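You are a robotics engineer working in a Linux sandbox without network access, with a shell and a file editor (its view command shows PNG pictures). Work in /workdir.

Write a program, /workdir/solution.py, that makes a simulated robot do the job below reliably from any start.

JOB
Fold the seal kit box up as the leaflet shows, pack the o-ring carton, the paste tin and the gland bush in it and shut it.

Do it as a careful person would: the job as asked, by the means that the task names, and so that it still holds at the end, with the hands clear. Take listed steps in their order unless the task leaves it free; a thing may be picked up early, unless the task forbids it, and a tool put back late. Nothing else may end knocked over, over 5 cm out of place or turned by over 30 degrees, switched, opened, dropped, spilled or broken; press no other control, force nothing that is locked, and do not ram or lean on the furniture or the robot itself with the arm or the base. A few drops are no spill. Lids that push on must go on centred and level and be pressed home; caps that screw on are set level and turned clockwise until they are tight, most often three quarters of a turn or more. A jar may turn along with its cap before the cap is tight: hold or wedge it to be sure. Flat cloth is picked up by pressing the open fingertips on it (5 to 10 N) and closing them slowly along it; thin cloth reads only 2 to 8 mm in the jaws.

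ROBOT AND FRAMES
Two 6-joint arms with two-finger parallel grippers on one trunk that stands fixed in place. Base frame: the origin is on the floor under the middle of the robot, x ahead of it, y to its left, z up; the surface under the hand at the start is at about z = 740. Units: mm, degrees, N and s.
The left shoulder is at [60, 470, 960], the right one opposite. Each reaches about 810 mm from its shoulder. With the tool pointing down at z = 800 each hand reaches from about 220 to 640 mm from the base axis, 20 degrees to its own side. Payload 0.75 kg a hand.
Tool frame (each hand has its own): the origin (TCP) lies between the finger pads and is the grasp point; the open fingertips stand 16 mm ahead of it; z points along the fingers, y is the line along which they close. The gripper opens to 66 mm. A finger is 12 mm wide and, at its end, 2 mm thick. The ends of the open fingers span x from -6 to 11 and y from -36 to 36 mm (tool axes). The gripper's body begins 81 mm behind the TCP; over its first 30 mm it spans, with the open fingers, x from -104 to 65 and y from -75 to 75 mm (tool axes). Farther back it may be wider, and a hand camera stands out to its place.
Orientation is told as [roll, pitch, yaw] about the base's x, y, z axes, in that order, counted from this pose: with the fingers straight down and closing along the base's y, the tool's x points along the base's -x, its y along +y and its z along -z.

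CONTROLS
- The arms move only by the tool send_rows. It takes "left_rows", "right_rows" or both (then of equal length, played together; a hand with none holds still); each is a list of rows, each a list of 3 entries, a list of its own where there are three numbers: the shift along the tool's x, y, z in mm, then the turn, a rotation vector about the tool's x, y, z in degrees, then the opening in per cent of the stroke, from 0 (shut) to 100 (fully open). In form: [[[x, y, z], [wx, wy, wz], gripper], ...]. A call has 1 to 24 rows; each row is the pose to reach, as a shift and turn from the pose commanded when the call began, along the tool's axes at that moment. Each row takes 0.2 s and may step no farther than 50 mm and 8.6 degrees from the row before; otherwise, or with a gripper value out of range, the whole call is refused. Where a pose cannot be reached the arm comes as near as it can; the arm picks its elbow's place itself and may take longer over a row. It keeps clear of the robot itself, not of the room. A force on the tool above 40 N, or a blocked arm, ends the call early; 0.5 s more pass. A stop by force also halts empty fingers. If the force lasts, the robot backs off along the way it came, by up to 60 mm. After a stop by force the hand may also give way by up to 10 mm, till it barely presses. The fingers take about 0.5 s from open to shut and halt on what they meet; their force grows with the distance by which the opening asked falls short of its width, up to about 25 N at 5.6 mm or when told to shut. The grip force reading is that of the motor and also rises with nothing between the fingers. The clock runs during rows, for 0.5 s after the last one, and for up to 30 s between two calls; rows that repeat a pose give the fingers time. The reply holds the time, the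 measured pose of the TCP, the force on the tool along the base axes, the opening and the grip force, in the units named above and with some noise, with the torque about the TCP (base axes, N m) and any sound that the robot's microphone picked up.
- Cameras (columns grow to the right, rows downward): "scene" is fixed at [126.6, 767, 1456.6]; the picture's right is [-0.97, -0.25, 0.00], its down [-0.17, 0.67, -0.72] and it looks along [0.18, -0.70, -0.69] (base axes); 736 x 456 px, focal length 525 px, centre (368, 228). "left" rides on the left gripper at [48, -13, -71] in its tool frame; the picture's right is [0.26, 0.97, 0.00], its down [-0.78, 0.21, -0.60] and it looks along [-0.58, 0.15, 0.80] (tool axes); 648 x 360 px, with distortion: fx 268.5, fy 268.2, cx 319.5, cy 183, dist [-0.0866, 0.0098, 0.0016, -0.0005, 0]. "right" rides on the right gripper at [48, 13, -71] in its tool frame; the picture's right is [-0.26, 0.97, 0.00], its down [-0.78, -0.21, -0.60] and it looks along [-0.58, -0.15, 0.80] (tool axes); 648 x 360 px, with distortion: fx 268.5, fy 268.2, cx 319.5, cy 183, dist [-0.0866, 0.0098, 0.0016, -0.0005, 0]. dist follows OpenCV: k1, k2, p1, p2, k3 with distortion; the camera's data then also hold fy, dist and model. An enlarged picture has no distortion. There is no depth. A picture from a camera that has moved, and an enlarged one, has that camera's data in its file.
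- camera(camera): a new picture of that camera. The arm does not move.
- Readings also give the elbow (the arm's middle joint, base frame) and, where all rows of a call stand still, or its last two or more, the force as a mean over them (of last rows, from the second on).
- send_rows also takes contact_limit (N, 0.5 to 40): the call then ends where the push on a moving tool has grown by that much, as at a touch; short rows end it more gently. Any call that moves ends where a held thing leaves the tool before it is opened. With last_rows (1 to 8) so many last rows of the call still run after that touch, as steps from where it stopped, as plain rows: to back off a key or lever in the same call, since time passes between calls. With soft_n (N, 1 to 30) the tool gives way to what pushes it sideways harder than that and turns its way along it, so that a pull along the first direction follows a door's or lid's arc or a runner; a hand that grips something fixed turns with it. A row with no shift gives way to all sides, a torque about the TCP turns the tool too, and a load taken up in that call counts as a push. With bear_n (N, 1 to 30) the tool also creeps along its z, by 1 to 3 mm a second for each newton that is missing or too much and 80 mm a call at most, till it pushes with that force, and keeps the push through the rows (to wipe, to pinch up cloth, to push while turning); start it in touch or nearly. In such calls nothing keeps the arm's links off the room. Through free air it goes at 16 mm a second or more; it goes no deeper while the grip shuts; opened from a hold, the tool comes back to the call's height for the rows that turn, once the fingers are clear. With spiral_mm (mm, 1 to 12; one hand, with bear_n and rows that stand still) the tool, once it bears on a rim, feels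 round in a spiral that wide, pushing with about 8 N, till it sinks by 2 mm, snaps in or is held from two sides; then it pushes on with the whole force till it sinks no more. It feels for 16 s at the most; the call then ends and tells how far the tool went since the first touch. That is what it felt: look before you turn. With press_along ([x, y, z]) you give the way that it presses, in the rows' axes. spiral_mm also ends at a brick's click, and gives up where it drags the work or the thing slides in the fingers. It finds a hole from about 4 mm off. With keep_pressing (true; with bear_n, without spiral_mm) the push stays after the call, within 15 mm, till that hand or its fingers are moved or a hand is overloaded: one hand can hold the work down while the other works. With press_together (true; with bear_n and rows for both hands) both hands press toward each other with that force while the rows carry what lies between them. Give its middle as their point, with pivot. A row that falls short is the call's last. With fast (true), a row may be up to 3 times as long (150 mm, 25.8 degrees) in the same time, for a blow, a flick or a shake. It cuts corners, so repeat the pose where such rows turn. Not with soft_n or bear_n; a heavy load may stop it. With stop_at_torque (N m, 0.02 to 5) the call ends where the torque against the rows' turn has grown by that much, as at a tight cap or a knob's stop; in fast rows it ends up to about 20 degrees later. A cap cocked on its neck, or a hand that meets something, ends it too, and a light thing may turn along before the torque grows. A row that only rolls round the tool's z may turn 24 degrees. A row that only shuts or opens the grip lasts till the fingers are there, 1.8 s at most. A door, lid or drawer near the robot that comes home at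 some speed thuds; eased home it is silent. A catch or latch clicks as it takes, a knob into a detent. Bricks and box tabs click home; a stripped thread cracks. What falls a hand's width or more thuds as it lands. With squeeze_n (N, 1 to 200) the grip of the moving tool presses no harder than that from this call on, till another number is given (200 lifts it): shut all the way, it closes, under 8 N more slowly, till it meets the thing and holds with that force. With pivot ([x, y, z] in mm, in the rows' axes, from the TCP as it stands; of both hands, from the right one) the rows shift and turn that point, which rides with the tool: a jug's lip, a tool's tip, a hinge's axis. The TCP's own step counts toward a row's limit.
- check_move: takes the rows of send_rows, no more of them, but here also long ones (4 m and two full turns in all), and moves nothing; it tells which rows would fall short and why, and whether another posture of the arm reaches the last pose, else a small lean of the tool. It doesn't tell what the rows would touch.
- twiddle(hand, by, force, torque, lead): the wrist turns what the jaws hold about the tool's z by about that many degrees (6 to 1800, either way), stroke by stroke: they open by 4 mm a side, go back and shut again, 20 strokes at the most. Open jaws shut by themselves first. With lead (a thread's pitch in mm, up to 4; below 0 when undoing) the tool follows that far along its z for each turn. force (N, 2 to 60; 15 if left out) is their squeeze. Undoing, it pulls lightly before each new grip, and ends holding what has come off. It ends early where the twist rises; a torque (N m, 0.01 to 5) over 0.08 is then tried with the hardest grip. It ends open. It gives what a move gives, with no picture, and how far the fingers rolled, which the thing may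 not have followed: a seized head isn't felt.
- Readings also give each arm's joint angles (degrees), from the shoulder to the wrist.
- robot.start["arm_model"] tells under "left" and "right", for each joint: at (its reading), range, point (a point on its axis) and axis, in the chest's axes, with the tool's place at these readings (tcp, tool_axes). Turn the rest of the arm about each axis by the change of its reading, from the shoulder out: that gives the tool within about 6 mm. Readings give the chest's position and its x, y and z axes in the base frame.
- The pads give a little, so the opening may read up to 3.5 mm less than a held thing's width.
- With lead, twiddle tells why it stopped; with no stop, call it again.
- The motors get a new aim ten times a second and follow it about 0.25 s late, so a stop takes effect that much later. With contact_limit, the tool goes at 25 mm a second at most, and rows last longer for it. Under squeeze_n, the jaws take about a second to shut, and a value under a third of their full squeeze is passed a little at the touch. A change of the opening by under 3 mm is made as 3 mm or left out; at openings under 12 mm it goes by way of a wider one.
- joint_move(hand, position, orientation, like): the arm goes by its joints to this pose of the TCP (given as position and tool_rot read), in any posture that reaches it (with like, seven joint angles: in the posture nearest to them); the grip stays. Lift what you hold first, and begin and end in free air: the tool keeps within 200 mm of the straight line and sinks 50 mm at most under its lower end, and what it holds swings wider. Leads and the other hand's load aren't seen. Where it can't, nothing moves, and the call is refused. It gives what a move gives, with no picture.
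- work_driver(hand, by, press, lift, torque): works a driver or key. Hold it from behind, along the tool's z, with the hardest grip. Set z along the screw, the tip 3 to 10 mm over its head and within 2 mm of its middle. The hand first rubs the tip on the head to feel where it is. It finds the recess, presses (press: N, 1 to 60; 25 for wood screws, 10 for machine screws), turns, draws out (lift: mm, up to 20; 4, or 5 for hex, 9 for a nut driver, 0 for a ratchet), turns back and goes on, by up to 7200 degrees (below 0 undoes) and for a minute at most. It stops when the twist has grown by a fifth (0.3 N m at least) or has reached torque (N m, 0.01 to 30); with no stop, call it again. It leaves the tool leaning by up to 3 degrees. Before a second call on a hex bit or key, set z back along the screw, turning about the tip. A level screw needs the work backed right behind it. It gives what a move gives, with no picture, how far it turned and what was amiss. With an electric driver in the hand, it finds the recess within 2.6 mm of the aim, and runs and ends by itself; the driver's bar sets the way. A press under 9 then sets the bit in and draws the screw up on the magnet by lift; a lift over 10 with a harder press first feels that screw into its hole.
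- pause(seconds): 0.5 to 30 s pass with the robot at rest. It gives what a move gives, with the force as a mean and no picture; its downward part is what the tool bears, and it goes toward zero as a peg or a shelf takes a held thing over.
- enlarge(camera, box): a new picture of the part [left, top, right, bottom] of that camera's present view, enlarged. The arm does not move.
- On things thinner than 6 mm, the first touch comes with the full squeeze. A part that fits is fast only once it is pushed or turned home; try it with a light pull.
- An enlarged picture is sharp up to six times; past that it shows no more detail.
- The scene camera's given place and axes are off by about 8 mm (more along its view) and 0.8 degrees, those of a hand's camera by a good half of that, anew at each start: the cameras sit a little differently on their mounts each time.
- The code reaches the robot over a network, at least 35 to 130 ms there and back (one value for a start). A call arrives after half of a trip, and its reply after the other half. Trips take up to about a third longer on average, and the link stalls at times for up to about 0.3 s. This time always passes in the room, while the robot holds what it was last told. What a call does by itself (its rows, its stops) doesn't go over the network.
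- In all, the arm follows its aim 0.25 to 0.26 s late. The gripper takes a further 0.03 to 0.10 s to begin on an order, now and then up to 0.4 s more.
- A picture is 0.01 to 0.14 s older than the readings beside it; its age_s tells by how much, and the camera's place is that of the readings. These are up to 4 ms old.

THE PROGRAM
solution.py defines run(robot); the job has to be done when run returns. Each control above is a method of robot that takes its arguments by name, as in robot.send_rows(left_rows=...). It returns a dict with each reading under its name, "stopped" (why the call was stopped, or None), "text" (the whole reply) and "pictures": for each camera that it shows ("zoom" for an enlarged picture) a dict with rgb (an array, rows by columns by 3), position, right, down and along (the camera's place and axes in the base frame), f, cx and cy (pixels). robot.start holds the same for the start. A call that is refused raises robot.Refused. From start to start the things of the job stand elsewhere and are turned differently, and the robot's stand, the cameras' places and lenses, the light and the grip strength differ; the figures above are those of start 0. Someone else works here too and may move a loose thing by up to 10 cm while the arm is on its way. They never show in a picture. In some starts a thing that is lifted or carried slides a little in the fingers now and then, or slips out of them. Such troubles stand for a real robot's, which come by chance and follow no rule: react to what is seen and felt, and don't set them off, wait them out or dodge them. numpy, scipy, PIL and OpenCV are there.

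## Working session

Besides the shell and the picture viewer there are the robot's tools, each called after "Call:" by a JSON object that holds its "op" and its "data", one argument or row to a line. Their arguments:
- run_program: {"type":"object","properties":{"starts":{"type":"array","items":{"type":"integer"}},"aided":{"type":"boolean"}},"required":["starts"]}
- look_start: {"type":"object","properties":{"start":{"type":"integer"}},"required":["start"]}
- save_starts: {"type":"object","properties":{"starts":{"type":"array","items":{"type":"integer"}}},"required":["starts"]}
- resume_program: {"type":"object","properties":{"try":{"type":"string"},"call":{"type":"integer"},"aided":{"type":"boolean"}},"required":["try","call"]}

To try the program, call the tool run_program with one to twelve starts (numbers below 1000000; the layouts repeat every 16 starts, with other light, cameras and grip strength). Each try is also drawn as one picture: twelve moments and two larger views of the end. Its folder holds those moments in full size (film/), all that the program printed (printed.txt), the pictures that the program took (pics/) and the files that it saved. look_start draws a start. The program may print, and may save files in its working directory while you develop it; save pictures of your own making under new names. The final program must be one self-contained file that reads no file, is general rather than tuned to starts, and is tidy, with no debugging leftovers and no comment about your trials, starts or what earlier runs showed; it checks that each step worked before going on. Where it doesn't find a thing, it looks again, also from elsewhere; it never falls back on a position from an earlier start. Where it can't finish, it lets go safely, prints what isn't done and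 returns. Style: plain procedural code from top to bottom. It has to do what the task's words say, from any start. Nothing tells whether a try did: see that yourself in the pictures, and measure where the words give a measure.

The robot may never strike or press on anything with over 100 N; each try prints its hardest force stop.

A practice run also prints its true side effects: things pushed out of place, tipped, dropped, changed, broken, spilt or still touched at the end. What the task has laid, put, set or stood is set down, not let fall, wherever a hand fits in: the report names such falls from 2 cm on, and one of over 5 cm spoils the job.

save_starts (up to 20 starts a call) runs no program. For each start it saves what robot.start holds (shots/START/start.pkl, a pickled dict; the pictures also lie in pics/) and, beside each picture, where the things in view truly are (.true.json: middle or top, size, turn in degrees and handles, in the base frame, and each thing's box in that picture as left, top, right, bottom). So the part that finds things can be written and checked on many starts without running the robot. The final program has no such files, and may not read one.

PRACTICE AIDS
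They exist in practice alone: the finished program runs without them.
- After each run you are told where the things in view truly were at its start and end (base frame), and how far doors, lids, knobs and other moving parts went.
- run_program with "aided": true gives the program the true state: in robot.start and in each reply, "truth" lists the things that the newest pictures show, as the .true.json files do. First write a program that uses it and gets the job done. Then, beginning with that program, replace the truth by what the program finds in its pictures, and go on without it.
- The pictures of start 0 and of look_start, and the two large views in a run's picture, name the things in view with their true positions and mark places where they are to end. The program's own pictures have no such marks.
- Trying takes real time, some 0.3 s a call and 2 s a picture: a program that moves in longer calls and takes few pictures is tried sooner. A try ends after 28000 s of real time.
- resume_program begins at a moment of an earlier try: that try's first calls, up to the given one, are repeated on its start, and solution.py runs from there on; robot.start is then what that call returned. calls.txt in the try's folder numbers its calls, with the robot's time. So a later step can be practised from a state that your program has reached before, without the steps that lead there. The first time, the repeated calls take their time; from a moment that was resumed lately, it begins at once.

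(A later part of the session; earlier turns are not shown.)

```bash
cd /workdir && cat dev/g_ears.py dev/i_lid.py dev/k_job.py dev/z_dev.py
```

```text
# ---------------------------------------------------------------- folding a panel that stands free, with the box held

FLOOR_SPOTS = [(0, 30), (0, -30), (-30, 40), (30, 40), (-30, -40), (0, 60), (0, -55), (0, -110), (0, -165), (-35, -170), (35, -170), (0, 110), (0, 170)]


def panel_grip(point, bearing, side):
    """Tool pose in a panel's frame with the fingertips at a point of it, pointing along a bearing in its plane."""
    z = np.array([cos(bearing), sin(bearing), 0])
    return tip_at(np.r_[point, CARD / 2], np.column_stack([np.cross(UP * side, z), UP * side, z]))


def grip_poses(key, grip, angles):
    return [panel_poses(S["box"], {**S["angles"], key: a})[key] @ grip for a in angles]


def rest_angle(key):
    """Where an ear is taken; one that has not been folded yet leans outward a little."""
    return S["angles"][key] if S["angles"][key] > 10 else -12.0


def plan_turn(key, peak, grips, holders):
    things = [(s, 0) for s in box_shape((key,), True) + item_shapes()]
    for grip in grips:
        first, last = ([T @ pose([0, 0, d]) for d in (-40, 0)] for T in grip_poses(key, grip, (rest_angle(key), peak * KEEPS)))
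        for h in HANDS:
            turn = postures(h, grip_poses(key, grip, np.linspace(rest_angle(key), peak, 7)), 3, things)
            take = turn and postures(h, first, 42, things)
            leave = take and postures(h, last, 24, things)
            holder = leave and holders(OTHER[h], swept(h, turn + leave, 24) + swept(h, take, 42))
            if holder:
                return h, grip, holder
    return None


def turn_panel(h, key, grip, peak):
    """Take a panel by its faces, turn it far past its place, keep it there till the crease sets, and ease it back."""
    start = rest_angle(key)
    T = grip_poses(key, grip, [start])[0]
    go(h, ik(h, T @ pose([0, 0, -40])), 42 / 0.66)
    play({h: through(h, [T @ pose([0, 0, -22])], step=8)})
    settle(h)
    play({h: through(h, [T], step=7) + [(ik(h, T), 0, NONE)] * 5}, squeeze_n=200)
    note(key, h, "pinched", S[h]["width"], tr())
    if 0.8 < S[h]["width"] < 7 and play({h: through(h, grip_poses(key, grip, np.linspace(start, peak, 24)[1:]), step=30)}):
        take_readings(S["robot"].pause(seconds=20))
        note("held", S[h]["width"], tr())
        play({h: through(h, grip_poses(key, grip, np.linspace(peak, peak * KEEPS, 10)[1:]), step=30)})
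        S["angles"][key] = KEEPS * peak
    let_go(h, 24)


def fold_ear(key, peak):
    out, along = (1 if "far" in key else -1), (1 if "back" in key else -1)
    grips = [panel_grip((out * 123.5, along * 113), 90 + out * 90 + lean_by, side) for lean_by in (0, 15, -15) for side in (1, -1)]
    h, grip, holder = with_room(lambda: plan_turn(key, peak, grips, lambda o, things: plan_holder(o, FLOOR_SPOTS, things)))
    park(h)
    hold_down(OTHER[h], holder)
    turn_panel(h, key, grip, peak)
    lift_off(OTHER[h])


# ---------------------------------------------------------------- the back wall and the lid

def plan_rock(turns):
    """A hold on the double front wall with which the tray can be turned about the back wall's crease."""
    for cant in (0, 14, -14, 26, -26):
        for h in HANDS:
            for u in (0, -35, 35):
                for side in (1, -1):
                    T = across(np.array([u, -78, 26]), 0, (side, cant), 1, 0)
                    grasp = inv(S["box"]) @ T
                    things = [(s, 4) for s in item_shapes()]
                    ends = [rocked(S["box"], a) @ grasp @ pose([0, 0, -50]) for a in (0, turns[-1])]
                    way = np.concatenate([np.linspace(a, b, 6) for a, b in zip((0, *turns), turns)])
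                    if postures(h, [rocked(S["box"], a) @ grasp for a in way], 10, things) and postures(h, ends, 34, things):
                        return h, grasp
    return None


def rock(tilts):
    """Take the tray by its double wall and turn it about the back wall's crease, which is kept down on the table.

    With two tilts, it is held at the first till the crease sets, and then eased back to the second."""
    turns = np.array(tilts) - floor_tilt()
    h, grasp = with_room(lambda: plan_rock(turns))
    start = S["box"]
    crease = tf(start, [0, 81.6, 0])

    def rows(a, b, force):
        poses = [rocked(start, c) @ grasp for c in np.linspace(a, b, int(abs(b - a) / 4) + 2)]
        return [(ik(h, T), 0, np.r_[-UP * force, np.cross(crease - tf(T, TIP), -UP * force) / 1000]) for T in poses]

    park(OTHER[h])
    go(h, ik(h, start @ grasp @ pose([0, 0, -50])), 34 / 0.66)
    play({h: through(h, [start @ grasp @ pose([0, 0, -35])], step=8)})
    settle(h)
    play({h: through(h, [start @ grasp], step=7) + [(ik(h, start @ grasp), 0, NONE)] * 4}, squeeze_n=200)
    note("rock: width", S[h]["width"], tr())
    if 5 < S[h]["width"] < 14 and play({h: rows(0, turns[0], 3)}) and len(turns) > 1:
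        take_readings(S["robot"].pause(seconds=20))
        note("held", S[h]["width"], tr())
        play({h: rows(*turns, 1)})
        S["angles"]["back"] = 40.0
    note("rocked", S[h]["width"], tr())
    let_go(h, 34, 50)
    flat, tipped = footing(), rocked(footing(), max(S["angles"]["back"], 20))
    S["box"], other = (tipped, flat) if tilts[-1] else (flat, tipped)
    look("back", (other, S["angles"]))


def on_lid(back, lid, out=3.0):
    """In the box's frame: a point off the lid's outer face, near its front."""
    return tf(panel_poses(np.eye(4), {"back": back, "lid": lid})["lid"], [0, 257, -out])


def on_flap(lid, flap, out=3.0, radius=31):
    """In the box's frame: a point off the flap's outer face, with the back wall upright."""
    return tf(panel_poses(np.eye(4), {"back": 90, "lid": lid, "flap": flap})["flap"], [0, 286 + radius, -out])


def plan_shut():
    """The left hand's way of pushing the lid over, and the right hand's hold on the front wall and way of tucking the flap."""
    back, lid, flap = (S["angles"][k] for k in ("back", "lid", "flap"))
    stages = [(back, lid, 30), (back, lid, 14), (max(back, 60), lid, 6), (88, lid + 6, 4), (90, max(lid, 30)), (90, 56),
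              (90, 66), (90, 73), (90, 80), (90, 90)]
    tucks = [on_flap(56, min(flap, 90), 30), on_flap(56, min(flap, 90), 12),
             on_flap(56, 113), on_flap(66, 116), on_flap(73, 116), on_flap(78, 112, 3, 23)]
    things = [(s, 3) for s in item_shapes()]
    for tilt, other in ((0, 0), (12, 0), (-12, 0), (0, 12), (0, -12), (12, 12), (-12, -12), (22, 12), (-22, -12)):
        for side in (1, -1):
            poses = [S["box"] @ tip_at(on_lid(*stage), ry(-tilt) @ rx(-cant) @ lean(0, 0, 90 * side))
                     for stage, cant in zip(stages, (50, 50, 48, 42, 40, 38, 38, 38, 38, 25))]
            qs = postures("left", poses, 0, things)
            for turned in (1, -1) if qs else ():
                T = jaw(S["box"], [0, -81, 54 + SKIN], other, (turned, 40), 1, 0)
                pushes = [tip_at(tf(S["box"], p), T[:3, :3]) for p in tucks]
                hold = postures("right", [raised(T, 25), T], 0, things + swept("left", qs[4:6], 0))
                if hold and all(postures("right", [P], 0, things + swept("left", [q], 0)) for P, q in zip(pushes, [qs[5]] * 2 + qs[5:])):
                    return poses, hold, pushes
    return None


def shut_lid():
    """The left hand pushes the lid over while the right one holds the front wall, and then tucks the flap in behind it."""
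    poses, hold, pushes = with_room(plan_shut)
    h, o = "left", "right"
    park(h)
    go(o, hold[0], 0)
    play({o: through(o, [raised(fk(o, hold[1]), 7)], step=6)})
    settle(o)
    play({o: [(hold[1], 0, -UP * f) for f in (0, 0, 4, 8, 12, 12)]})
    show(o, "hold")
    go(h, ik(h, poses[0]), 0)
    settle(h)
    for i, T in enumerate(poses[1:6]):
        play({h: through(h, [T], step=8, push=-UP * np.interp(i, [2, 4], [0, 2]))})
        show(h, f"lid{i}", TIP)
    lift_off(o)
    play({o: through(o, pushes[:2], step=8)})
    show(o, "before", TIP)
    play({o: through(o, pushes[2:3], step=4)})
    show(o, "tucked", TIP)
    for T, P in zip(poses[6:9], pushes[3:]):
        A, B = aimed(h), aimed(o)
        play({h: [(ik(h, blend(A, T, s)), 0, -2 * UP) for s in np.linspace(0, 1, 6)[1:]],
              o: [(ik(o, blend(B, P, s)), 0, NONE) for s in np.linspace(0, 1, 6)[1:]]})
        show(h, "down", TIP); show(o, "down", TIP)
    lift_off(o)
    show(h, "free", TIP)
    home = here(h)[2, 3] - aimed(h)[2, 3] < 6 and press_home(h, poses[-1])
    lift_off(h)
    show(h, "off", TIP)
    look_at_lid(home)


def press_home(h, T):
    """Press the lid down and keep it there till its creases set; tell whether it went home."""
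    push = S["box"][:3, :3] @ [0, -0.15, -1]
    for force in (2, 5, 9, 14, 19, 24):
        moving = play({h: through(h, [T], step=5, push=force * push) + [(ik(h, T), 0, force * push)] * 2})
        show(h, f"home{force}", TIP)
        if not moving or here(h)[2, 3] - T[2, 3] > 12:
            return False
    take_readings(S["robot"].pause(seconds=20))
    show(h, "held", TIP)
    return here(h)[2, 3] - T[2, 3] < 4


def look_at_lid(home):
    """See whether the lid is down or has sprung open."""
    before = S["angles"]
    guesses = [dict(before, back=88.5, lid=92.0, flap=87.0), dict(before, back=80.0, lid=70.0), before, dict(before, back=52.0, lid=45.0)]
    S["angles"] = guesses.pop(0 if home else -1)
    look("lid", *[(S["box"], angles) for angles in guesses])


def is_shut():
    """Whether the lid lies level on the tray, with nothing of what is packed to be seen."""
    angles, middle = S["angles"], S["box"][:2, 3]
    if angles["back"] < 80 or angles["back"] + angles["lid"] < 173 or min(angles[k] for k in family("lid")) < 60:
        return False
    views = survey("right", middle, 300) + survey("left", middle, 300)
    scores = [seek(name, views, np.r_[middle - 90, middle + 90])[1] for name in list(ITEMS)[:2] if views]
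    note("shut?", scores, tr())
    return max(scores, default=0) < 0.2


# ---------------------------------------------------------------- the job

def fold_sides():
    flat = [key for key in ("far", "near") if S["angles"][key] < 80]
    if len(flat) == 2 and not plan_stroke("far") and plan_stroke("near"):
        flat.reverse()
    for i, key in enumerate(flat):
        S["wish"] = {"near": (395, 200, 3), "far": (370, 210, 5)}[key] if i else None
        fold(key, overfold, 149, 85)
        mark(key)


def fold_ears():
    S["wish"] = (370, 210, 5)
    for key in ("far back ear", "near back ear", *FRONT_EARS):
        fold(key, fold_ear, 148, 80)


def fold_front():
    presses = 0
    for _ in range(10):
        angles = S["angles"]
        if is_rolled(angles):
            if S["clicks"] >= 2 or presses == 2:
                return
            press_ridge()
            presses += 1
        elif angles["top"] + angles["inner"] > 65 and angles["front"] > 20:
            mark("sprung")
            S["wish"] = (345, 60, 20)
            roll_again()
        elif angles["front"] < 35:
            start_crease("inner")
            mark("started")
            raise_front()
        else:
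            mark("raised")
            S.update(wish=(345, 60, 20), clicks=0)
            roll_front()
    raise Failed("the double wall's tabs do not click home")


def fold_back():
    S["wish"] = (390, 70, 3)
    for _ in range(4):
        if floor_tilt() > 25:
            return
        rock((96, 56))
    raise Failed("the back wall's crease does not set")


def fold_lid_flaps():
    for key, peak, least in (("far wing", 148, 85), ("near wing", 150, 85), ("flap", 130, 70)):
        fold(key, overfold, peak, least)
        mark(key)


def pack_all():
    for _ in range(3):
        if floor_tilt() > 5:
            rock((0,))
    if floor_tilt() > 5:
        raise Failed("the tray does not lie flat")
    for name in ITEMS:
        pack(name)
        mark(name)


def shut_box():
    for _ in range(4):
        shut_lid()
        if is_shut():
            return
        if S["angles"]["back"] + S["angles"]["lid"] > 173:
            look_at_lid(False)
    raise Failed("the lid does not stay shut")


STEPS = (("finding the box", find_blank), ("finding the things", find_things), ("folding the sides up", fold_sides),
         ("folding the ears in", fold_ears), ("rolling the front wall", fold_front), ("folding the back wall up", fold_back),
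         ("folding the wings and the flap in", fold_lid_flaps), ("packing", pack_all), ("shutting the lid", shut_box))


def withdraw():
    """Let go of whatever the hands hold or press on, and take them away."""
    for h in HANDS:
        try:
            if here(h)[2, 3] < TABLE + 170:
                let_go(h, min(66, S[h]["width"] + 20))
            park(h)
        except (Failed, S["robot"].Refused) as trouble:
            print(trouble)


def do_step(step):
    """Do a step, starting it anew from a fresh look if it goes wrong; tell what went wrong last, if it was not done."""
    for attempt in range(3):
        try:
            if attempt and step is not find_blank:
                look("floor")
            return step()
        except (Failed, S["robot"].Refused) as trouble:
            reason = str(trouble)
            note("TROUBLE", reason)
            S.update(wish=None, spare=0)
            withdraw()
    return reason


def run(robot):
    begin(robot)
    for i, (_, step) in enumerate(STEPS):
        reason = do_step(step)
        if reason:
            print(f"Stopped because {reason}. Not done: {', '.join(name for name, _ in STEPS[i:])}.")
            return
    withdraw()
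    print("The box is folded, packed and shut.")
import pickle, copy, base64, faulthandler, sys, os
np.set_printoptions(precision=1, suppress=True, linewidth=170)
_print = print
def note(*a):
    with open("notes.txt", "a") as f: _print(*a, file=f)
print = note
class Dev:
    """Wraps the robot: numbers the calls, keeps the replies, and saves checkpoints."""
    def __init__(s, robot, n0=0, limit=900):
        faulthandler.dump_traceback_later(limit, exit=True, file=sys.__stderr__)
        s.r, s.n, s.start, s.Refused, s.last, s.marks, s.truth = robot, n0, robot.start, robot.Refused, robot.start, {}, {}
        s.note(robot.start); s.log = []
    def note(s, r):
        s.fresh = {t["name"].replace("seal kit box ", ""): t for t in r.get("truth", [])}; s.truth.update(s.fresh)
    def __getattr__(s, k):
        f = getattr(s.r, k)
        def g(**kw):
            r = f(**kw); s.n += 1; s.last = r; s.note(r)
            if k == "send_rows":
                for h in HANDS:
                    if h + "_rows" in kw: s.log.append(dict(n=s.n, h=h, told=S[h]["told"].copy(), rows=kw[h + "_rows"], T=read_pose(h, r), j=r[h + "_joint angles"], F=r[h + "_contact_force"], M=r[h + "_torque"], stopped=r["stopped"], aim=S[h]["aim"], drag=S[h]["drag"]))
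            for line in r["text"].split("\n"):
                if any(w in line for w in ("sound", "click", "thud", "hear")): print("  SOUND", s.n, line)
            return r
        return g
def mark(name):
    d = S["robot"]; d.marks[name] = (d.n, copy.deepcopy({k: v for k, v in S.items() if k != "robot"}))
    pickle.dump(d.marks, open("marks.pkl", "wb")); pickle.dump(d.log, open("log.pkl", "wb")); print("MARK", name, "call", d.n, "t", d.last.get("t"))
def restore(robot, limit=900):
    n, st = pickle.loads(base64.b64decode(STATE)); S.update(st); S["robot"] = Dev(robot, n, limit)
    S.setdefault("berth", 8)
    for h in HANDS: S[h].setdefault("trim", NONE); S[h].setdefault("unsure", False)
SHORT = {"left side": "near", "right side": "far", "left front ear": "nearF", "right front ear": "farF", "left back ear": "nearB", "right back ear": "farB", "front wall": "front", "wall top": "top", "inner wall": "inner", "back wall": "back", "lid": "lid", "lid flap": "flap", "left lid wing": "nearW", "right lid wing": "farW"}
def tr():
    f = S["robot"].fresh; b = f.get("seal kit box")
    return " ".join(f"{SHORT[k]}={t['now']:.1f}" for k, t in sorted(f.items()) if k in SHORT and abs(t["now"]) > 0.5) + (f" box {b['centre']} {b['yaw']} t{b['tilt']}" if b else "")
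def true_box():
    b = S["robot"].truth["seal kit box"]; return pose([b["centre"][0], b["centre"][1], TABLE], rz(b["yaw"]))
def show(h, tag="", tip=(4.5, 0, 16)):
    B = inv(S["box"]); a, m = tf(B @ aimed(h), tip), tf(B @ here(h), tip)
    print(f"#{S['robot'].n}", tag, h[0], "at", m, "err", m - a, "F", B[:3, :3] @ S[h]["force"], "w", S[h]["width"], "|", tr())
def snap(size=300): pass
def snap2(size=300):
    sc = S["robot"].start["pictures"].get("scene") or S["scene"]
    d = tf(S["box"], [0, 30, 40]) - sc["position"]; z = d @ sc["along"]
    x, y = sc["f"] * (d @ sc["right"]) / z + sc["cx"], sc["f"] * (d @ sc["down"]) / z + sc["cy"]
    w = size * sc["f"] / z; hh = w * 0.62
    x, y = np.clip(x, w, 736 - w), np.clip(y, hh, 456 - hh)
    S["robot"].enlarge(camera="scene", box=[int(x - w), int(y - hh), int(x + w), int(y + hh)]); print("  snap", S["robot"].n, tr())
LONG = {"left side": "near", "right side": "far", "left front ear": "near front ear", "right front ear": "far front ear", "left back ear": "near back ear", "right back ear": "far back ear", "front wall": "front", "wall top": "top", "inner wall": "inner", "back wall": "back", "lid": "lid", "lid flap": "flap", "left lid wing": "near wing", "right lid wing": "far wing"}
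def true_state(t, angles):
    """Box pose and angles from a truth dict, in the calibrated frame."""
    angles = dict(angles, **{n: t[k]["now"] for k, n in LONG.items() if k in t})
    P = panel_poses(np.eye(4), angles); a, b = [], []
    for k, n in LONG.items():
        if k in t and "ear" not in n and "wing" not in n: a.append(tf(P[n], [*PANELS[n][1], 1.5])); b.append(t[k]["pivot"])
    if "seal kit box" in t: a.append([0, 0, 1.5]); b.append(t["seal kit box"]["centre"])
    if len(a) < 2: return None, angles
    a, b = np.array(a), np.array(b)
    tilt = t["seal kit box"]["tilt"] if "seal kit box" in t else floor_tilt()
    R = np.eye(4) if tilt < 4 else rocked(np.eye(4), tilt)
    a = tf(R, a)[:, :2]; b = b[:, :2]; A, B = a - a.mean(0), b - b.mean(0)
    yaw = np.degrees(np.arctan2((A[:, 0] * B[:, 1] - A[:, 1] * B[:, 0]).sum(), (A * B).sum()))
    return S.get("M", np.eye(4)) @ pose([*(b.mean(0) - rz(yaw)[:2, :2] @ a.mean(0)), 740], rz(yaw)) @ R, angles
def tie():
    b = S["robot"].truth["seal kit box"]; S["M"] = S["box"] @ inv(pose([*b["centre"][:2], 740], rz(b["yaw"])))
def where(): return f"box {S['box'][:3, 3]} {yaw_of(S['box']):.1f} tilt {floor_tilt():.1f}"
def note_truth(key):
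    t = S.pop("seen", {}); S["looks"] = S.get("looks", 0) + 1
    line = f"look {S['looks']} {key} call {S['robot'].n} t {S['robot'].last.get('t')} clear {S['clearness']:.2f} {where()} " + " ".join(f"{SHORT[k]}={S['angles'][n]:.0f}" for k, n in LONG.items() if abs(S["angles"][n]) > 1.5)
    box, angles = true_state(t, S["angles"]) if t else (None, None)
    if box is not None:
        d = inv(rocked(box, -np.degrees(np.arctan2(-box[2, 1], box[2, 2])))) @ footing()
        line += f" || OFF {d[0, 3]:.1f} {d[1, 3]:.1f} {yaw_of(d):.1f} " + " ".join(f"{SHORT[k]}:{S['angles'][n]:.0f}/{angles[n]:.0f}" for k, n in LONG.items() if abs(S["angles"][n] - angles[n]) > 3)
    pickle.dump(dict(box=box, angles=angles, truth=t, key=key, est=(S["box"], S["angles"]), n=S["robot"].n), open(f"look_{S['looks']:03d}.pkl", "wb"))
    note(line); S["robot"].marks[f"look{S['looks']}"] = (S["robot"].n, copy.deepcopy({k: v for k, v in S.items() if k != "robot"}))
_look = look
def look(key, *others):
    S["seen"] = {}; S["tag"] = (S.get("looks", 0) + 1, key); S["guesses"] = copy.deepcopy([(S["box"], S["angles"]), *others])
    try: _look(key, *others)
    finally: S["tag"] = None

_take_picture = take_picture
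def take_picture(h, *a):
    v = _take_picture(h, *a); d = S["robot"]; S.setdefault("seen", {}).update(d.fresh)
    rec = {k: x for k, x in v.items() if k not in ("rgb", "free")}
    rec.update(png=cv2.imencode(".png", v["rgb"])[1], width=S[h]["width"], n=d.n, truth=d.fresh, tag=S.get("tag"), state={k: copy.deepcopy(S[k]) for k in ("box", "angles", "items", "left", "right", "M", "guesses") if k in S})
    pickle.dump(rec, open(f"view_{d.n:04d}.pkl", "wb"))
    return v
def steps(first, last=99):
    import traceback
    try:
        for _, step in STEPS[first:last]:
            reason = do_step(step)
            if reason: note("END", reason); _print("NOT DONE", step.__name__, reason); mark("end"); return
            if step is find_blank and S["robot"].truth: tie()
            mark(step.__name__)
        withdraw(); _print("DONE")
    except Exception: note("END", traceback.format_exc()[-900:]); _print("CRASH"); mark("end")
```

```bash
cd /workdir && cat dev/h_front.py dev/j_pack.py
```

```text
# ---------------------------------------------------------------- the front wall

INSIDE_SPOTS = [(0, 20), (-30, 30), (30, 30), (0, 45), (-30, 50)]
# Ways of pressing on top of the double wall, as place, tilt and cant: alone, and beside the hand that holds it.
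RIDGE_MIDDLE = [(0, tilt, 0) for tilt in (0, 12, -12, 22, -22)]
RIDGE_ENDS = [(-s * 68, s * tilt, cant) for cant in (0, -14) for tilt in (30, 40, 50) for s in (1, -1)]


def strip_angles():
    return np.array([S["angles"][k] for k in STRIP])


def on_strip(angles, u, radius, out=0.0):
    """In the box's frame: a point off the inner wall's outer face, at a distance from its crease."""
    return tf(panel_poses(np.eye(4), dict(zip(STRIP, angles)))["inner"], [u, -139.4 - radius, -out])


def across(point, tilt, hold, finger, width):
    """Pose astride the front wall, tilted outward, with the outer (1) or inner (-1) fingertip at a point of the box."""
    return jaw(S["box"] @ pose(NONE, rz(-90)), rz(90) @ point, -tilt, hold, finger, width)


def plan_strip(poses, width, tilts, spots, suits=lambda last: True):
    """The right hand's way of doing a run of poses, and the left hand's hold on the floor meanwhile."""
    things = [(s, 2) for s in box_shape(STRIP, True)] + [(s, 3) for s in item_shapes()]
    for cant, tilt, u, side in product((0, 14, -14, 26, -26), tilts, spots, (1, -1)):
        qs = postures("right", poses(u, tilt, (side, cant)), width, things)
        holder = qs and suits(fk("right", qs[-1])) and plan_holder("left", INSIDE_SPOTS, swept("right", qs, width))
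        if holder:
            return u, tilt, (side, cant), holder
    return None


def plan_ridge(hands, ways, things=()):
    """A hand and its postures above and on the double wall, for pressing on it with shut fingers."""
    things = [*things, *neighbours(STRIP + FRONT_EARS)]
    for (u, tilt, cant), h, side in product(ways, hands, (1, -1)):
        T = S["box"] @ tip_at([u, -77, 54 + SKIN], ry(-tilt) @ rx(cant) @ lean(0, 0, 90 * side))
        qs = postures(h, [raised(T, 25), T], 0, things)
        if qs:
            return h, qs
    return None


def plan_help(T):
    """How the left hand can press on the double wall while the right one holds it shut at a pose."""
    qs = postures("right", [T, raised(T, 60)], 27)
    return qs and plan_ridge(["left"], RIDGE_ENDS, swept("right", qs, 27))


def raise_front():
    """With a finger under its end, swing the front strip up against the sides."""
    start = strip_angles()

    def at(u, tilt, hold, share, out=0.0):
        bent = start + (np.array([93, 16, 16]) - start) * [min(1.0, share * 1.15), share, share]
        edge, slope = on_strip(bent, u, 51.2, out), max(bent.sum(), 90 - tilt)
        under = min(20.0, (on_strip(start, u, 51.2)[2] - 4) / sin(max(start.sum(), 90 - tilt)))
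        return across(edge + under * np.array([0, cos(slope), -sin(slope)]), tilt, hold, 1, 66)

    def before(*way):
        return pose(-24 * S["box"][:3, 1]) @ at(*way, 0)

    def poses(*way):
        return [raised(before(*way), 35), before(*way)] + [at(*way, s) for s in (0, 0.3, 0.6, 1)]
    *way, holder = with_room(lambda: plan_strip(poses, 66, (40, 48, 30), (0, -25, 25, -50, 50)))
    h = "right"
    hold_down("left", holder, 27)
    go(h, ik(h, raised(before(*way), 35)), 100)
    settle(h)
    play({h: through(h, [before(*way)] + [at(*way, s) for s in np.linspace(0, 1, 17)])})
    note("raised", tr())
    take_readings(S["robot"].pause(seconds=15))
    play({h: through(h, [at(*way, s) for s in np.linspace(1, 0.5, 7)] + [at(*way, 0.5, 10), at(*way, 0.5, 10) @ pose([0, 0, -35])])})
    lift_off("left")
    S["angles"]["front"] = 50.0
    look("front", (S["box"], dict(S["angles"], front=start[0])))


def astride(u, tilt, hold, stage):
    """Pose and opening of the hand as it sinks over the double wall, from stage 0 to 3."""
    width, height, share = (np.interp(stage, range(4), k) for k in ([30, 27, 27, 26], [45, 38, 26, 15], [1, 0.8, 0.3, 0]))
    return across(np.array([u, np.interp(stage, [0, 1], [-90, -81]), height - width * sin(tilt * share)]), tilt * share, hold, 1, width), width


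def start_roll(poses, width):
    """Hold the floor down and bring the right hand to the first of some poses; tell its way of doing them."""
    def plan():
        return plan_strip(lambda *way: poses(*way) + [astride(*way, s)[0] for s in range(4)], 34, (24,), (0, 20, -20), plan_help)
    *way, holder = with_room(plan)
    hold_down("left", holder, 28)
    go("right", ik("right", poses(*way)[0]), width / 0.66)
    return way


def roll_front():
    """The inner finger rolls the inner wall over the ears while the outer one backs the front wall."""
    h, start = "right", strip_angles()
    knots = np.array([start, [91, *start[1:] + 5], [91, max(45, start[1] + 10), start[2] + 14], [91, 90, start[2] + 20]])

    def over(u, tilt, hold, stage, out=0.0):
        bent = [np.interp(stage, range(4), k) for k in knots.T]
        return across(on_strip(bent, u, 12, out + np.interp(stage, [0, 0.8, 1, 2], [16, 6, 4, 2])), tilt, hold, -1, 34)

    way = start_roll(lambda *way: [raised(over(*way, 0, 12), 45)] + [over(*way, s) for s in range(4)], 34)
    play({h: through(h, [over(*way, 0, 12)] + [over(*way, s) for s in np.linspace(0, 1, 8)], step=8)})
    finger = [4.5, -way[2][0] * 17, 16]
    S[h]["trim"] = -UP * max(0, here(h)[2, 3] - aimed(h)[2, 3] - 1)
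    show(h, "over", finger)
    for stage, force in zip((1.2, 1.5, 1.8, 2.1, 2.4, 2.7, 3, 3, 3, 3), (6, 9, 11, 12, 13, 14, 16, 19, 22, 25)):
        push = S["box"][:3, :3] @ rx(np.interp(stage, [1, 2, 3], [45, 18, 5])) @ (-UP * force)
        play({h: [(ik(h, over(*way, stage)), 34 / 0.66, push)] * 2})
        show(h, f"f{force}", finger)
        if tf(inv(S["box"]) @ here(h), finger)[2] < 46:
            break
    seat(h, way, force / 2)


def roll_again():
    """With the outer finger behind its ridge, bring a front wall that has sprung half open upright, and roll it anew."""
    h, start = "right", S["angles"]["front"]

    def behind(u, tilt, hold, angle, out=0.0):
        ridge, slope = tf(panel_poses(np.eye(4), {"front": angle})["front"], [u, -133, -out]), max(angle, 50)
        return across(ridge + 14 * np.array([0, cos(slope), -sin(slope)]), 40, hold, 1, 66)

    def before(*way):
        return pose(-18 * S["box"][:3, 1]) @ behind(*way, start)

    way = start_roll(lambda *way: [raised(before(*way), 45), before(*way), behind(*way, start), behind(*way, 93)], 66)
    play({h: through(h, [before(*way)] + [behind(*way, a) for a in np.linspace(start, 93, 9)], step=8)})
    show(h, "upright")
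    for share in np.linspace(0, 1, 9)[1:]:
        width, tilt = 66 - 38 * share, 40 - 21 * share
        T = across(np.array([way[0], -80.5, 39 - 10 * share]), tilt, way[2], 1, width)
        play({h: [(ik(h, T), width / 0.66, -UP * 6 * share)] * 2})
        show(h, "again")
    seat(h, way, 5, 1)


def clamp(h, way):
    """Sink the fingers deep astride the double wall and shut them, lifting till its tabs clear the floor; tell whether it closed."""
    T, width = astride(*way, 3)
    for force in (0, 5, 10, 14, 18, 22):
        play({h: [(ik(h, T), (width - 1) / 0.66, -UP * force)] * 3})
        show(h, f"sink{force}")
        if tf(inv(S["box"]) @ here(h), TIP)[2] < 21:
            break
    for rise in (3, 7, 11, 15, 19, 23):
        play({h: [(ik(h, raised(T, rise)), 0, UP * rise / 3)] * 3}, squeeze_n=200)
        show(h, f"up{rise}")
        if S[h]["width"] < 9.5:
            return S[h]["width"] > 5
    return False


def bear_on_ridge(h, qs):
    """Press on top of the double wall, and harder if its tabs have not clicked yet."""
    go(h, qs[0], 0)
    play({h: through(h, [raised(fk(h, qs[1]), 10)], step=6)})
    settle(h)
    for force in (0, 5, 10, 15, 20, 24, 28):
        play({h: [(qs[1], 0, -UP * force)] * 3})
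        show(h, f"ridge{force}")
    for force in (30, 32, 34):
        if S["clicks"] < 2:
            take_readings(S["robot"].pause(seconds=8))
            play({h: [(qs[1], 0, -UP * force)] * 3})
            show(h, f"ridge{force}")


def seat(h, way, push, first=0):
    """Clamp the double wall, and hold it shut while the left hand presses its tabs home."""
    for stages in np.linspace(first, 3, 13)[1:].reshape(4, 3):
        play({h: [(ik(h, T), (w - 1) / 0.66, -UP * np.interp(s, [0, 1, 3], [push, 3, 0])) for s in stages for T, w in [astride(*way, s)]]})
        show(h, "down")
    astride_it = tf(inv(S["box"]) @ here(h), TIP)[2] < 42
    if astride_it and any(clamp(h, way) for _ in range(3)):
        T = pose(here(h)[:3, 3], aimed(h)[:3, :3])
        play({h: [(ik(h, T), 0, NONE)] * 5 + [(ik(h, T), 0, -UP * 6)] * 3}, squeeze_n=10)
        show(h, "seat")
        S["angles"].update(dict.fromkeys(STRIP, 89.7))
        plan = plan_help(astride(*way, 3)[0])
        if plan:
            lift_off("left")
            bear_on_ridge(*plan)
    let_go(h, 27, 60)
    take_readings(S["robot"].pause(seconds=15))
    show("left", "held")
    lift_off("left")
    look_at_roll()


def look_at_roll():
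    """See whether the double wall stands or has sprung open."""
    sprung = [(S["box"], dict(S["angles"], front=55.0, top=top, inner=30.0)) for top in (5.0, 45.0)]
    S["angles"].update(dict.fromkeys(LOCKED, 89.7))
    look("inner", *sprung)
    if is_rolled(S["angles"]):
        S["angles"].update(dict.fromkeys(LOCKED, 89.7))
    else:
        S["clicks"] = 0


def press_ridge():
    """Press once more on a double wall that stands, but has not clicked."""
    h, qs = with_room(lambda: plan_ridge(HANDS[::-1], RIDGE_MIDDLE))
    park(OTHER[h])
    bear_on_ridge(h, qs)
    take_readings(S["robot"].pause(seconds=15))
    lift_off(h)
    look_at_roll()


# ---------------------------------------------------------------- packing

SQUEEZE = {"o-ring carton": 7, "paste tin": 12, "gland bush": 12}
TRAY_SPOTS = sorted(product(range(-48, 49, 12), range(-40, 45, 12)), key=lambda s: -s[0] - 1.5 * s[1])
HANDY_SPOTS = sorted(product(range(260, 480, 30), range(-260, -140, 25)), key=lambda s: np.hypot(s[0] - 330, s[1] + 200))
SLACK = 9           # how much wider than a thing the fingers open in the tray


def item_grasp(T, R):
    """Tool pose with the fingertips on both sides of a thing, just over what it stands on."""
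    return pose(T[:3, 3] + UP * (10 + 5 * abs(R[2, 0])) - R @ [4.5, 0, 10], R)


def carry_poses(A, B):
    """From a grasp up, over the tray's walls and down to another."""
    high = [raised(T, TABLE + 85 - T[2, 3]) for T in (A, B)]
    return [A, *(blend(*high, s) for s in np.linspace(0, 1, 7)), B]


def open_width(name):
    """How far the fingers open to take a thing."""
    return ITEMS[name][1] + SLACK if in_tray(S["items"][name]) else 66


def ways_to_pick(name):
    """For each hand, tilt and roll with which a thing can be set down: the grasps, at that tilt or a little more, that take it."""
    start, things, ways = S["items"][name], [(s, 4) for s in item_shapes(name)], {}
    for h, tilt, roll in product(HANDS[::-1], (0, 12, 24, 36), (0, 180)):
        bearings = homeward(h, start[:3, 3]) + np.array(sorted(range(-90, 91, 10), key=abs))
        grasps = [item_grasp(start, lean(b, tilt, roll)) for b in (yaw_of(start) + np.array([0, 180]) if name == "o-ring carton" else bearings)]
        ways[h, tilt, roll] = [T for T in grasps if postures(h, [T, T @ pose([0, 0, -40])], open_width(name), things, 0)][::3]
    return {(h, tilt, roll): grasps + ways.get((h, tilt + 12, roll), []) for (h, tilt, roll), grasps in ways.items()}


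def way_to(name, picks, point):
    """The hand, its poses and the thing's pose at the end, for taking a thing to a point in the tray or on the bench."""
    width, others, to_box = ITEMS[name][1] + SLACK, item_shapes(name), inv(S["box"])
    things, tips, inside = [(s, 3) for s in box_shape(standing=True) + others], join(*fingers(width))[2], in_tray(pose(point))
    for turn, h in product((0, 15, -15, 30, -30, 45, -45, 60, -60), HANDS[::-1]):
        bearing = yaw_of(S["box"]) + 15 * round((homeward(h, point) - yaw_of(S["box"])) / 15) + turn
        end = pose(point, rz(bearing))
        body = moved(end, ITEM_SHAPES[name])
        if inside and (np.abs(tf(to_box, body[2])[:, :2] - [0, 2]) > [72, 62]).any() or any(gap(body, s) < 6 for s in others):
            continue
        if not inside and any(gap(body, s) < 30 for s in others + box_shape() + [s for s, _ in S["fixtures"]]):
            continue
        for (hand, tilt, roll), grasps in picks.items():
            if hand == h and grasps:
                T = item_grasp(end, lean(bearing, tilt, roll))
                low = np.array([p for p in tf(to_box @ T, tips) if p[2] < 56])
                if (not inside or (np.abs(low[:, :2]) < [80, 71]).all()) and postures(h, [T], width, things):
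                    for A in grasps:
                        if postures(h, [A], open_width(name), things, 0) and postures(h, carry_poses(A, T), width, things, 0):
                            return h, carry_poses(A, T), end
    return None


def plan_packing(names):
    """A way of packing the first of some things, as far into the tray as can be, that leaves room for the others."""
    name, start = names[0], S["items"][names[0]]
    if start.tobytes() not in S["picks"]:
        S["picks"][start.tobytes()] = ways_to_pick(name)
    ways = (way_to(name, S["picks"][start.tobytes()], tf(S["box"], [*spot, CARD])) for spot in TRAY_SPOTS)
    for way in islice(filter(None, ways), 6):
        S["items"][name] = way[2]
        rest = len(names) == 1 or plan_packing(names[1:])
        S["items"][name] = start
        if rest:
            return way
    return None


def find_item(name):
    """Look for a thing where it was last seen, then all over the bench; tell whether it was found."""
    last, views = S["items"].get(name, pose([420, -130, TABLE])), []
    spots = [last[:2, 3], last[:2, 3], (300, -140), (450, -150), (590, -150), (450, 20), S["box"][:2, 3], (300, 20)]
    for i, spot in enumerate(spots):
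        views += survey("left" if i == 1 or spot[1] > 0 and i else "right", spot, 280 if i < 2 else 340)
        barred = [S["fixtures"][1][0]] + item_shapes(name)
        area = np.r_[last[:2, 3] - 25, last[:2, 3] + 25] if i == 0 else (190, -380, 740, 330)
        T, score = seek(name, views, area, barred=barred) if views else (None, 0)
        note("item", name, i, T if T is None else T[:2, 3], score)
        if score > (0.45 if i < 3 and not in_tray(last) else 0.3):
            S["items"][name] = raised(T, CARD * in_tray(T))
            return True
    return False


def is_packed(name):
    """Whether a thing lies on the tray's floor, clear of where the wings and the tuck flap go."""
    body = moved(inv(S["box"]) @ S["items"][name], ITEM_SHAPES[name])
    return (np.abs(body[2][:, :2] - [0, 7]) < [78, 73]).all()


def carry(h, name, poses):
    """Take a held thing from the first pose through the others; tell whether it got there."""
    for leg in (poses[1:2], poses[2:-1], [raised(poses[-1], 24)], poses[-1:]):
        if leg[0] is poses[-1]:
            settle(h)
        if not play({h: through(h, leg, step=6 if len(leg) == 1 else 14)}, resume=0) or not is_held(h, name):
            return False
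    return True


def is_held(h, name):
    return abs(S[h]["width"] - ITEMS[name][1] + 1) < 5


def move_item(name, h, poses, end):
    """Take a thing and set it down elsewhere; if it meets something on the way, it is put back."""
    start = S["items"][name]
    park(OTHER[h])
    go(h, ik(h, poses[0] @ pose([0, 0, -60])), 100)
    T, score = seek(name, [take_picture(h)], np.r_[start[:2, 3] - 20, start[:2, 3] + 20], start[2, 3])
    note("over", name, T[:2, 3] - start[:2, 3], score)
    if score < 0.3 or apart(T, start)[0] > 5:
        return
    play({h: through(h, [poses[0] @ pose([0, 0, -28])], open_width(name) / 0.66, step=8)})
    settle(h)
    play({h: through(h, poses[:1], step=6)})
    play({h: [(S[h]["aim"], 0, NONE)] * 8}, resume=0, squeeze_n=SQUEEZE[name])
    note("grasp", name, S[h]["width"])
    if is_held(h, name) and carry(h, name, poses):
        S["items"][name] = end
    elif is_held(h, name):
        nearest = min(range(2, len(poses) - 1), key=lambda i: apart(poses[i], here(h))[0])
        carry(h, name, [here(h), *poses[nearest::-1]])
    note("carried", S[h]["width"], S["items"][name] is end)
    let_go(h, min(66, max(ITEMS[name][1], S[h]["width"]) + SLACK - 1), 70)
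    look("floor")


def put_aside():
    """Move the loose thing that is most in the box's way to where it is easy to take; tell whether there was one."""
    unhandy = [k for k, T in S["items"].items() if not in_tray(T) and (T[1, 3] > -130 or T[0, 3] > 500)]
    for name in sorted(unhandy, key=lambda k: -S["items"][k][1, 3]):
        picks = find_item(name) and ways_to_pick(name)
        way = picks and next(filter(None, (way_to(name, picks, np.r_[spot, TABLE]) for spot in HANDY_SPOTS)), None)
        if way:
            note("aside", name, way[2][:2, 3])
            move_item(name, *way)
            return True
    return False


def pack(name):
    for _ in range(6):
        if not find_item(name):
            raise Failed(f"the {name} was not found")
        if is_packed(name) or in_tray(S["items"][name]) and not plan_packing([name]):
            return
        names = [name] + [k for k in ITEMS if k != name and k in S["items"] and not is_packed(k)]
        move_item(name, *with_room(lambda: plan_packing(names), (350, 55, 8), 15))
    raise Failed(f"the {name} could not be packed")
```

```bash
cd /workdir && cat dev/d_track.py; cat dev/mk.py; cat dev/x38.py dev/x45.py dev/x44.py; cat tmp/s.sh
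```

```text
# ---------------------------------------------------------------- following the box as it is folded

KEYS = list(PANELS)
CHANCE = 0.42       # the strength that an edge has to pass to speak for a guess


def make_edges():
    """Points on the panels' outlines: the panel's number, the point, the outward normal, and the number of the crease or -1."""
    found = []
    for key, point, normal, off in zip(*rim_points(5.0)):
        on = [k for k in KEYS[1:] if off < 3 and key in (k, PANELS[k][0]) and abs(np.cross(np.r_[PANELS[k][2], 0], point - np.r_[PANELS[k][1], 0])[2]) < 1.5]
        found.append((KEYS.index(key), point * [1, 1, 0.5], normal, KEYS.index(on[0]) if on else -1))
    return [np.array(column) for column in zip(*found)]


def make_faces():
    """For each panel, a map in steps of 1 mm of where it is."""
    faces = np.zeros((len(KEYS), 540, 290), np.uint8)
    for face, key in zip(faces, KEYS):
        cv2.fillPoly(face, [np.round(np.array(PANELS[key][3]) + [145, 200]).astype(np.int32)], 1)
    return np.array([cv2.erode(face, np.ones((3, 3))) for face in faces])


EDGES, FACES = make_edges(), make_faces()


def family(key):
    """A panel with all that hang on it."""
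    return [key] + [k for child in KEYS if PANELS[child][0] == key for k in family(child)]


def stacked(box, angles):
    poses = panel_poses(box, angles)
    return np.array([poses[k] for k in KEYS])


def placed(poses, panels, points):
    return np.einsum("nij,nj->ni", poses[panels, :3, :3], points) + poses[panels, :3, 3]


def edges_in_sight(view, box, angles, keys=KEYS):
    """The edge points of some panels that a camera sees: their panels' numbers, and their places and outward normals on them."""
    poses, folds = stacked(box, angles), np.array([angles[k] for k in KEYS] + [0.0])
    use = np.isin(EDGES[0], [KEYS.index(k) for k in keys if k not in FRONT_EARS or not is_rolled(angles)]) & ((EDGES[3] < 0) | (folds[EDGES[3]] > 30))
    panels, points, normals, creases = (column[use] for column in EDGES)
    frames = np.linalg.inv(poses)
    eyes = frames[:, :3, :3] @ view["pose"][:3, 3] + frames[:, :3, 3]
    sight = eyes[panels] - points
    face = np.sign(sight[:, 2:])
    points = points + face * UP * np.where((creases >= 0) | ((sight * normals).sum(1) < 0), 1.5, -1.2)[:, None]
    points = points + normals * np.where(face > 0, -1.5, 1.0) * np.tan(np.radians(folds[creases].clip(0, 100) / 2))[:, None]
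    world = placed(poses, panels, points)
    local = world @ frames[:, :3, :3].transpose(0, 2, 1) + frames[:, None, :3, 3]
    rays = eyes[:, None] - local
    share = (CARD / 2 - local[..., 2]) / (rays[..., 2] + 1e-6)
    x, y = ((local[..., i] + share * rays[..., i] + shift).clip(0, size).round().astype(int) for i, shift, size in ((0, 145, 289), (1, 200, 539)))
    hidden = (FACES[np.arange(len(KEYS))[:, None], y, x] > 0) & (share > 0.002) & (share < 1)
    seen = ~hidden.any(0) & past_platform(view, world)
    return panels[seen], points[seen], normals[seen]


def with_slopes(view):
    """The view with its camera's pose, and with how fast brightness and brownness change across its picture."""
    rgb, brown = balanced(view), brownness(view)
    slopes = [cv2.Sobel(image, cv2.CV_32F, *way) / 8 for image in (np.log(rgb[..., 0] + 0.05), brown) for way in ((1, 0), (0, 1))]
    free = cv2.erode(view["free"].astype(np.float32), np.ones((7, 7)))
    return dict(view, pose=camera_pose(view), slopes=np.dstack(slopes), where=np.dstack([free, cv2.dilate(brown, np.ones((7, 7)))]))


def edge_lines(view, poses, edges):
    """Where edge points lie in a picture, and the directions across their edges."""
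    panels, points, normals = edges
    p, ahead = (project(view, view["pose"], placed(poses, panels, P)) for P in (points, points + np.cross(UP, normals)))
    n = (ahead - p) @ [[0, 1], [-1, 0]]
    return p, n / (np.linalg.norm(n, axis=1)[:, None] + 1e-9)


def edge_strength(view, p, n, shifts):
    """How much the picture has of an edge of card at each shift along each line, from 0 to 1, and whether it shows the place."""
    pixels = p[:, None] + n[:, None] * shifts[:, None]
    slopes, where = sample(view["slopes"], pixels), sample(view["where"], pixels)
    across = np.abs((slopes.reshape(*pixels.shape[:2], 2, 2) * n[:, None, None]).sum(3)).sum(2)
    strength = cv2.GaussianBlur(across, (9, 1), 2.0, borderType=cv2.BORDER_REPLICATE) * where[..., 0] * where[..., 1]
    return strength / (strength + 0.04), where[..., 0] > 0.99


def support(views, box, angles, keys=KEYS, slack=2.0):
    """How many edge points of some panels the pictures bear out, and how many they show."""
    borne = shown = 0
    for view in views:
        edges = edges_in_sight(view, box, angles, keys)
        if len(edges[0]):
            strength, free = edge_strength(view, *edge_lines(view, stacked(box, angles), edges), np.arange(-slack, slack + 0.1, 0.5))
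            free = free.all(1)
            borne, shown = borne + strength[free].max(1).sum(), shown + free.sum()
    return borne, shown


def merit(views, box, angles, keys=KEYS):
    borne, shown = support(views, box, angles, keys)
    return borne - CHANCE * shown


def clearness(views, keys=KEYS):
    """The share of some panels' edges that the pictures bear out."""
    borne, shown = support(views, S["box"], S["angles"], keys)
    return borne / shown if shown > 8 else 1.0


def seek_angle(views, key, doubt):
    """Set a panel to the angle that the pictures bear out best; each degree of change has to be worth the doubt."""
    tipped, now = key == "back" and floor_tilt() > 5, S["angles"][key]
    states = [(rocked(footing(), a) if tipped else S["box"], {**S["angles"], key: a})
              for a in (now, *np.arange(-35 if "ear" in key else 0, 125, 2.5))]
    S["box"], S["angles"] = max(states, key=lambda state: merit(views, *state, KEYS if tipped else family(key)) -
                                doubt * min(abs(state[1][key] - now), 30))


def seek_place(views, reach, turn):
    """Shift the box to where the pictures bear its edges out best."""
    ticks, best = np.arange(-reach, reach + 1, 2.0), []
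    shifts = np.stack(np.meshgrid(ticks, ticks, [0]), -1).reshape(-1, 3)
    for yaw in np.arange(-turn, turn + 0.1, 1.0):
        box, total = pose(S["box"][:3, 3], rz(yaw) @ S["box"][:3, :3]), 0
        for view in views:
            edges, poses = edges_in_sight(view, box, S["angles"]), stacked(box, S["angles"])
            p, n = edge_lines(view, poses, edges)
            rates = np.stack([((edge_lines(view, pose(e) @ poses, edges)[0] - p) * n).sum(1) for e in np.eye(3)[:2]], 1)
            steps = np.arange(-3 * reach, 3 * reach + 0.1, 0.5)
            strength, free = edge_strength(view, p, n, steps)
            index = (2 * (rates @ shifts[:, :2].T + 3 * reach)).round().astype(int).clip(0, len(steps) - 1)
            total = total + np.take_along_axis((cv2.dilate(strength, np.ones((1, 5))) - CHANCE) * free, index, 1).sum(0)
        best.append((total.max(), pose(shifts[total.argmax()]) @ box))
    S["box"] = max(best, key=lambda b: b[0])[1]


def fit_box(views, spreads):
    """Refine the box's pose and angles, and the cameras' poses with them, on the edges found near where they should be."""
    start, tilt, before = footing(), floor_tilt(), dict(S["angles"])
    spread = np.r_[10, 10, 4, spreads, np.tile(np.repeat([0.6, 0.15], 3), len(views))]
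    x = np.zeros(len(spread))

    def state(x):
        angles = {"floor": 0.0, **{k: before[k] + d for k, d in zip(KEYS[1:], x[3:])}}
        box = rocked(start @ pose([*x[:2], 0], rz(x[2])), (tilt > 5) * (tilt + angles["back"] - before["back"]))
        return box, angles, [dict(view, pose=view["pose"] @ delta(y)) for view, y in zip(views, x[len(KEYS) + 2:].reshape(-1, 6))]

    for reach in (6, 5, 4, 3):
        box, angles, posed = state(x)
        found = []
        for view in posed:
            edges = edges_in_sight(view, box, angles)
            p, n = edge_lines(view, stacked(box, angles), edges)
            shifts = np.arange(-reach - 1, reach + 1.1, 0.5)
            strength, free = edge_strength(view, p, n, shifts)
            shift, best = best_shift(strength, shifts, 1.5 * reach)
            good = free.all(1) & (best > 0.35)
            found.append((edges[0][good], edges[1][good], (p + n * shift[:, None])[good], n[good]))

        def misses(x):
            box, angles, posed = state(x)
            poses = stacked(box, angles)
            return np.concatenate([((project(view, view["pose"], placed(poses, panels, points)) - targets) * n).sum(1) * 1.5 / reach
                                   for view, (panels, points, targets, n) in zip(posed, found)])
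        x = refine(misses, x, spread, 0.6, 1)[0]
    S["box"], S["angles"], views[:] = state(x)


def track(views, key, box, angles):
    """From a guess, find the box's state in pictures: how well it explains them, how clear they are, and the state."""
    S["box"], S["angles"], views = box, dict(angles), list(views)
    free = [k for k in KEYS[1:] if k not in LOCKED or not is_rolled(angles)]
    seek_place(views, 12, 4)
    for k in free:
        if k != "top" and (k == key or clearness(views, [k]) < 0.55):
            seek_angle(views, k, 0.15 * (k != key))
    fit_box(views, [15 if k == key and k in free else 3 if k in free else 0.1 for k in KEYS[1:]])
    angles = {k: 0.0 if a < 6 and angles[k] == 0 and k != key else max(a, -35 if "ear" in k else 0) for k, a in S["angles"].items()}
    return merit(views, S["box"], angles), clearness(views), S["box"], angles


# For each view of the box: the hand, and the swings, tilts and rolls from which it may look.
BOX_VIEWS = (("left", [(0, -10, 0), (0, 21, 180), (0, 0, 0), (0, 10, 0)]),
             ("left", [(swing, tilt, 0) for tilt in (20, 12, 30) for swing in (0, -20, 20)]),
             ("right", [(0, 15, 0), (0, 25, 0), (20, 30, 0), (0, 40, 0), (-20, 40, 0)]))


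def view_box(h, ways, key, whole=False):
    """A list with a picture of the floor and a panel, enlarged unless the whole view is asked for; empty if none can be taken."""
    poses = panel_poses(S["box"], S["angles"])
    keys = {"floor", key, *(STRIP if key in STRIP else ("lid", "flap") if key in family("back") else ())}
    points = np.vstack([tf(poses[k], SLABS[k][2]) for k in keys])
    park(OTHER[h])
    if not view_from(h, np.r_[(points.min(0) + points.max(0))[:2] / 2, TABLE + 20], 330, ways):
        return []
    around = np.vstack([points + d for d in ([25, 25, 50], [-25, -25, 0], [25, -25, 0], [-25, 25, 50])])
    return [with_slopes(take_picture(h, None if whole else around))]


def look(key, *others):
    """See where the box is and how its panels stand, one above all; others are poses and angles that it may have instead."""
    guesses, more = [(S["box"], S["angles"]), *others], []
    for attempt in range(3):
        start, views = (S["box"], S["angles"]), []
        for h, ways in BOX_VIEWS:
            views += view_box(h, ways, key) if len(views) < 2 + attempt else []
        fits = [track(views, key, *guess) for guess in guesses + more] if views else [(0, 0, *start)]
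        slid = pose(max(fits, key=lambda fit: fit[0])[2][:3, 3] * [1, 1, 0] - start[0][:3, 3] * [1, 1, 0])
        if others and key != "back" and np.linalg.norm(slid[:2, 3]) > 6:
            fits += [track(views, key, slid @ box, angles) for box, angles in guesses]
        _, clear, box, angles = max(fits, key=lambda fit: fit[0])
        note("fits", key, len(views), [(round(float(f[0])), round(float(f[1]), 2)) for f in fits])
        S["box"], S["angles"] = start
        if clear > np.clip(S["clearness"] - 0.07, 0.63, 0.68) - 0.02 * attempt:
            shift_box(box)
            S.update(angles=angles, clearness=clear)
            note_truth(key)
            return
        for view in view_box(*BOX_VIEWS[0], "floor", True):
            more = [(match_box(view, match_box(view, box, angles, 130, 45), angles, 40, 9), angles) for box, angles in guesses]
            shift_box(more[0][0])
    raise Failed("the box was lost from sight")
"""mk.py exp.py [run_dir mark]: builds solution.py from the parts, with an optional saved state; mk.py final: without dev lines."""
import sys, glob, pickle, base64, re
src = "".join(open(f).read() for f in sorted(glob.glob("/workdir/dev/[a-y]_*.py")))
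if sys.argv[1] == "final":
    src = "".join(l for l in src.splitlines(True) if not re.match(r"\s*(note|note_truth|show|mark)\(", l))
else:
    src += open("/workdir/dev/z_dev.py").read()
    if len(sys.argv) > 2:
        m = pickle.load(open(glob.glob(f"/workdir/runs/{sys.argv[2]}*/marks.pkl")[0], "rb"))[sys.argv[3]]
        src += f"STATE = {base64.b64encode(pickle.dumps(m))!r}\n"; print("resume call", m[0])
    src += open(sys.argv[1]).read()
compile(src, "solution.py", "exec")
open("/workdir/solution.py", "w").write(src)
def run(robot):
    begin(Dev(robot, 0, 3000)); steps(0)
def run(robot):
    restore(robot, 900); take_readings(robot.start)
    try: start_crease("near wing")
    except Failed as e: note("END", e)
def run(robot):
    restore(robot, 600); take_readings(robot.start); key = "near"
    h, K, hold, qs = plan_stroke(key); span = FLAPS[key][0] + 3.5
    def row(tilt, width, opening, force, z=CARD + SKIN, inside=0.5):
        T = jaw(K, [-inside, 0, z], tilt, (hold[0], hold[1] * max(tilt, 0) / 45), -1, width)
        return ik(h, T), opening / 0.66, pad_push(T, np.array([0, 0, -force]), hold, -1, width)
    S[h]["past"] = strain(h, S[h]["aim"], row(45, span - 6, 38, 10)[2])
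    held = S[h]["width"]; loose = span - 16; w = held + 9
    def say(tag):
        note(tag, "tip", tf(inv(K) @ here(h), [4.5, -hold[0] * S[h]["width"] / 2, 16]), "w", S[h]["width"], tr())
    def free(tilt):
        play({h: [row(tilt, w, w, 0, z) for z in (9, 20)]}); say("lifted")
        if S["robot"].fresh["seal kit box"]["centre"][2] < 744: return True
        play({h: [row(tilt, w, w, f, z) for f, z in ((0, 12), (0, 6), (4, 5.3))]})
    say("start")
    note(list(robot.start["pictures"]))
    play({h: [row(45, held + d, w, 6) for d in (0, 2, 6, 9)]}); say("open")
    w = span + 7
    for t in (40, 35, 30, 25, 20):
        play({h: [row(t, w, w, 6, inside=2.5)]}); say(f"t{t}")
    if free(20): return
    play({h: [row(t, w, w, 6) for t in (15, 10, 5, 2)]}); say("upright")
    if free(2): return
    play({h: [row(t, w, w, 6) for t in (10, 20, 30, 40, 45, 50, 55)]}); say("over")
    if free(55): return
#!/bin/bash
# s.sh RUN [from-pattern] [width] [lines]: notes without the settled panels
sed -n "/${2:-.}/,\$p" /workdir/runs/$1/notes.txt | grep -v "^fits" | sed -E 's/ (nearB|farB|nearF|farF)=[-0-9.]+//g; s/ (front|inner|top|near|far)=(8[5-9]|9[0-4])[.0-9]*//g; s/ t None//; s/ tilt -?0.0//; s/  +/ /g' | cut -c1-${3:-150} | head -${4:-30}
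```

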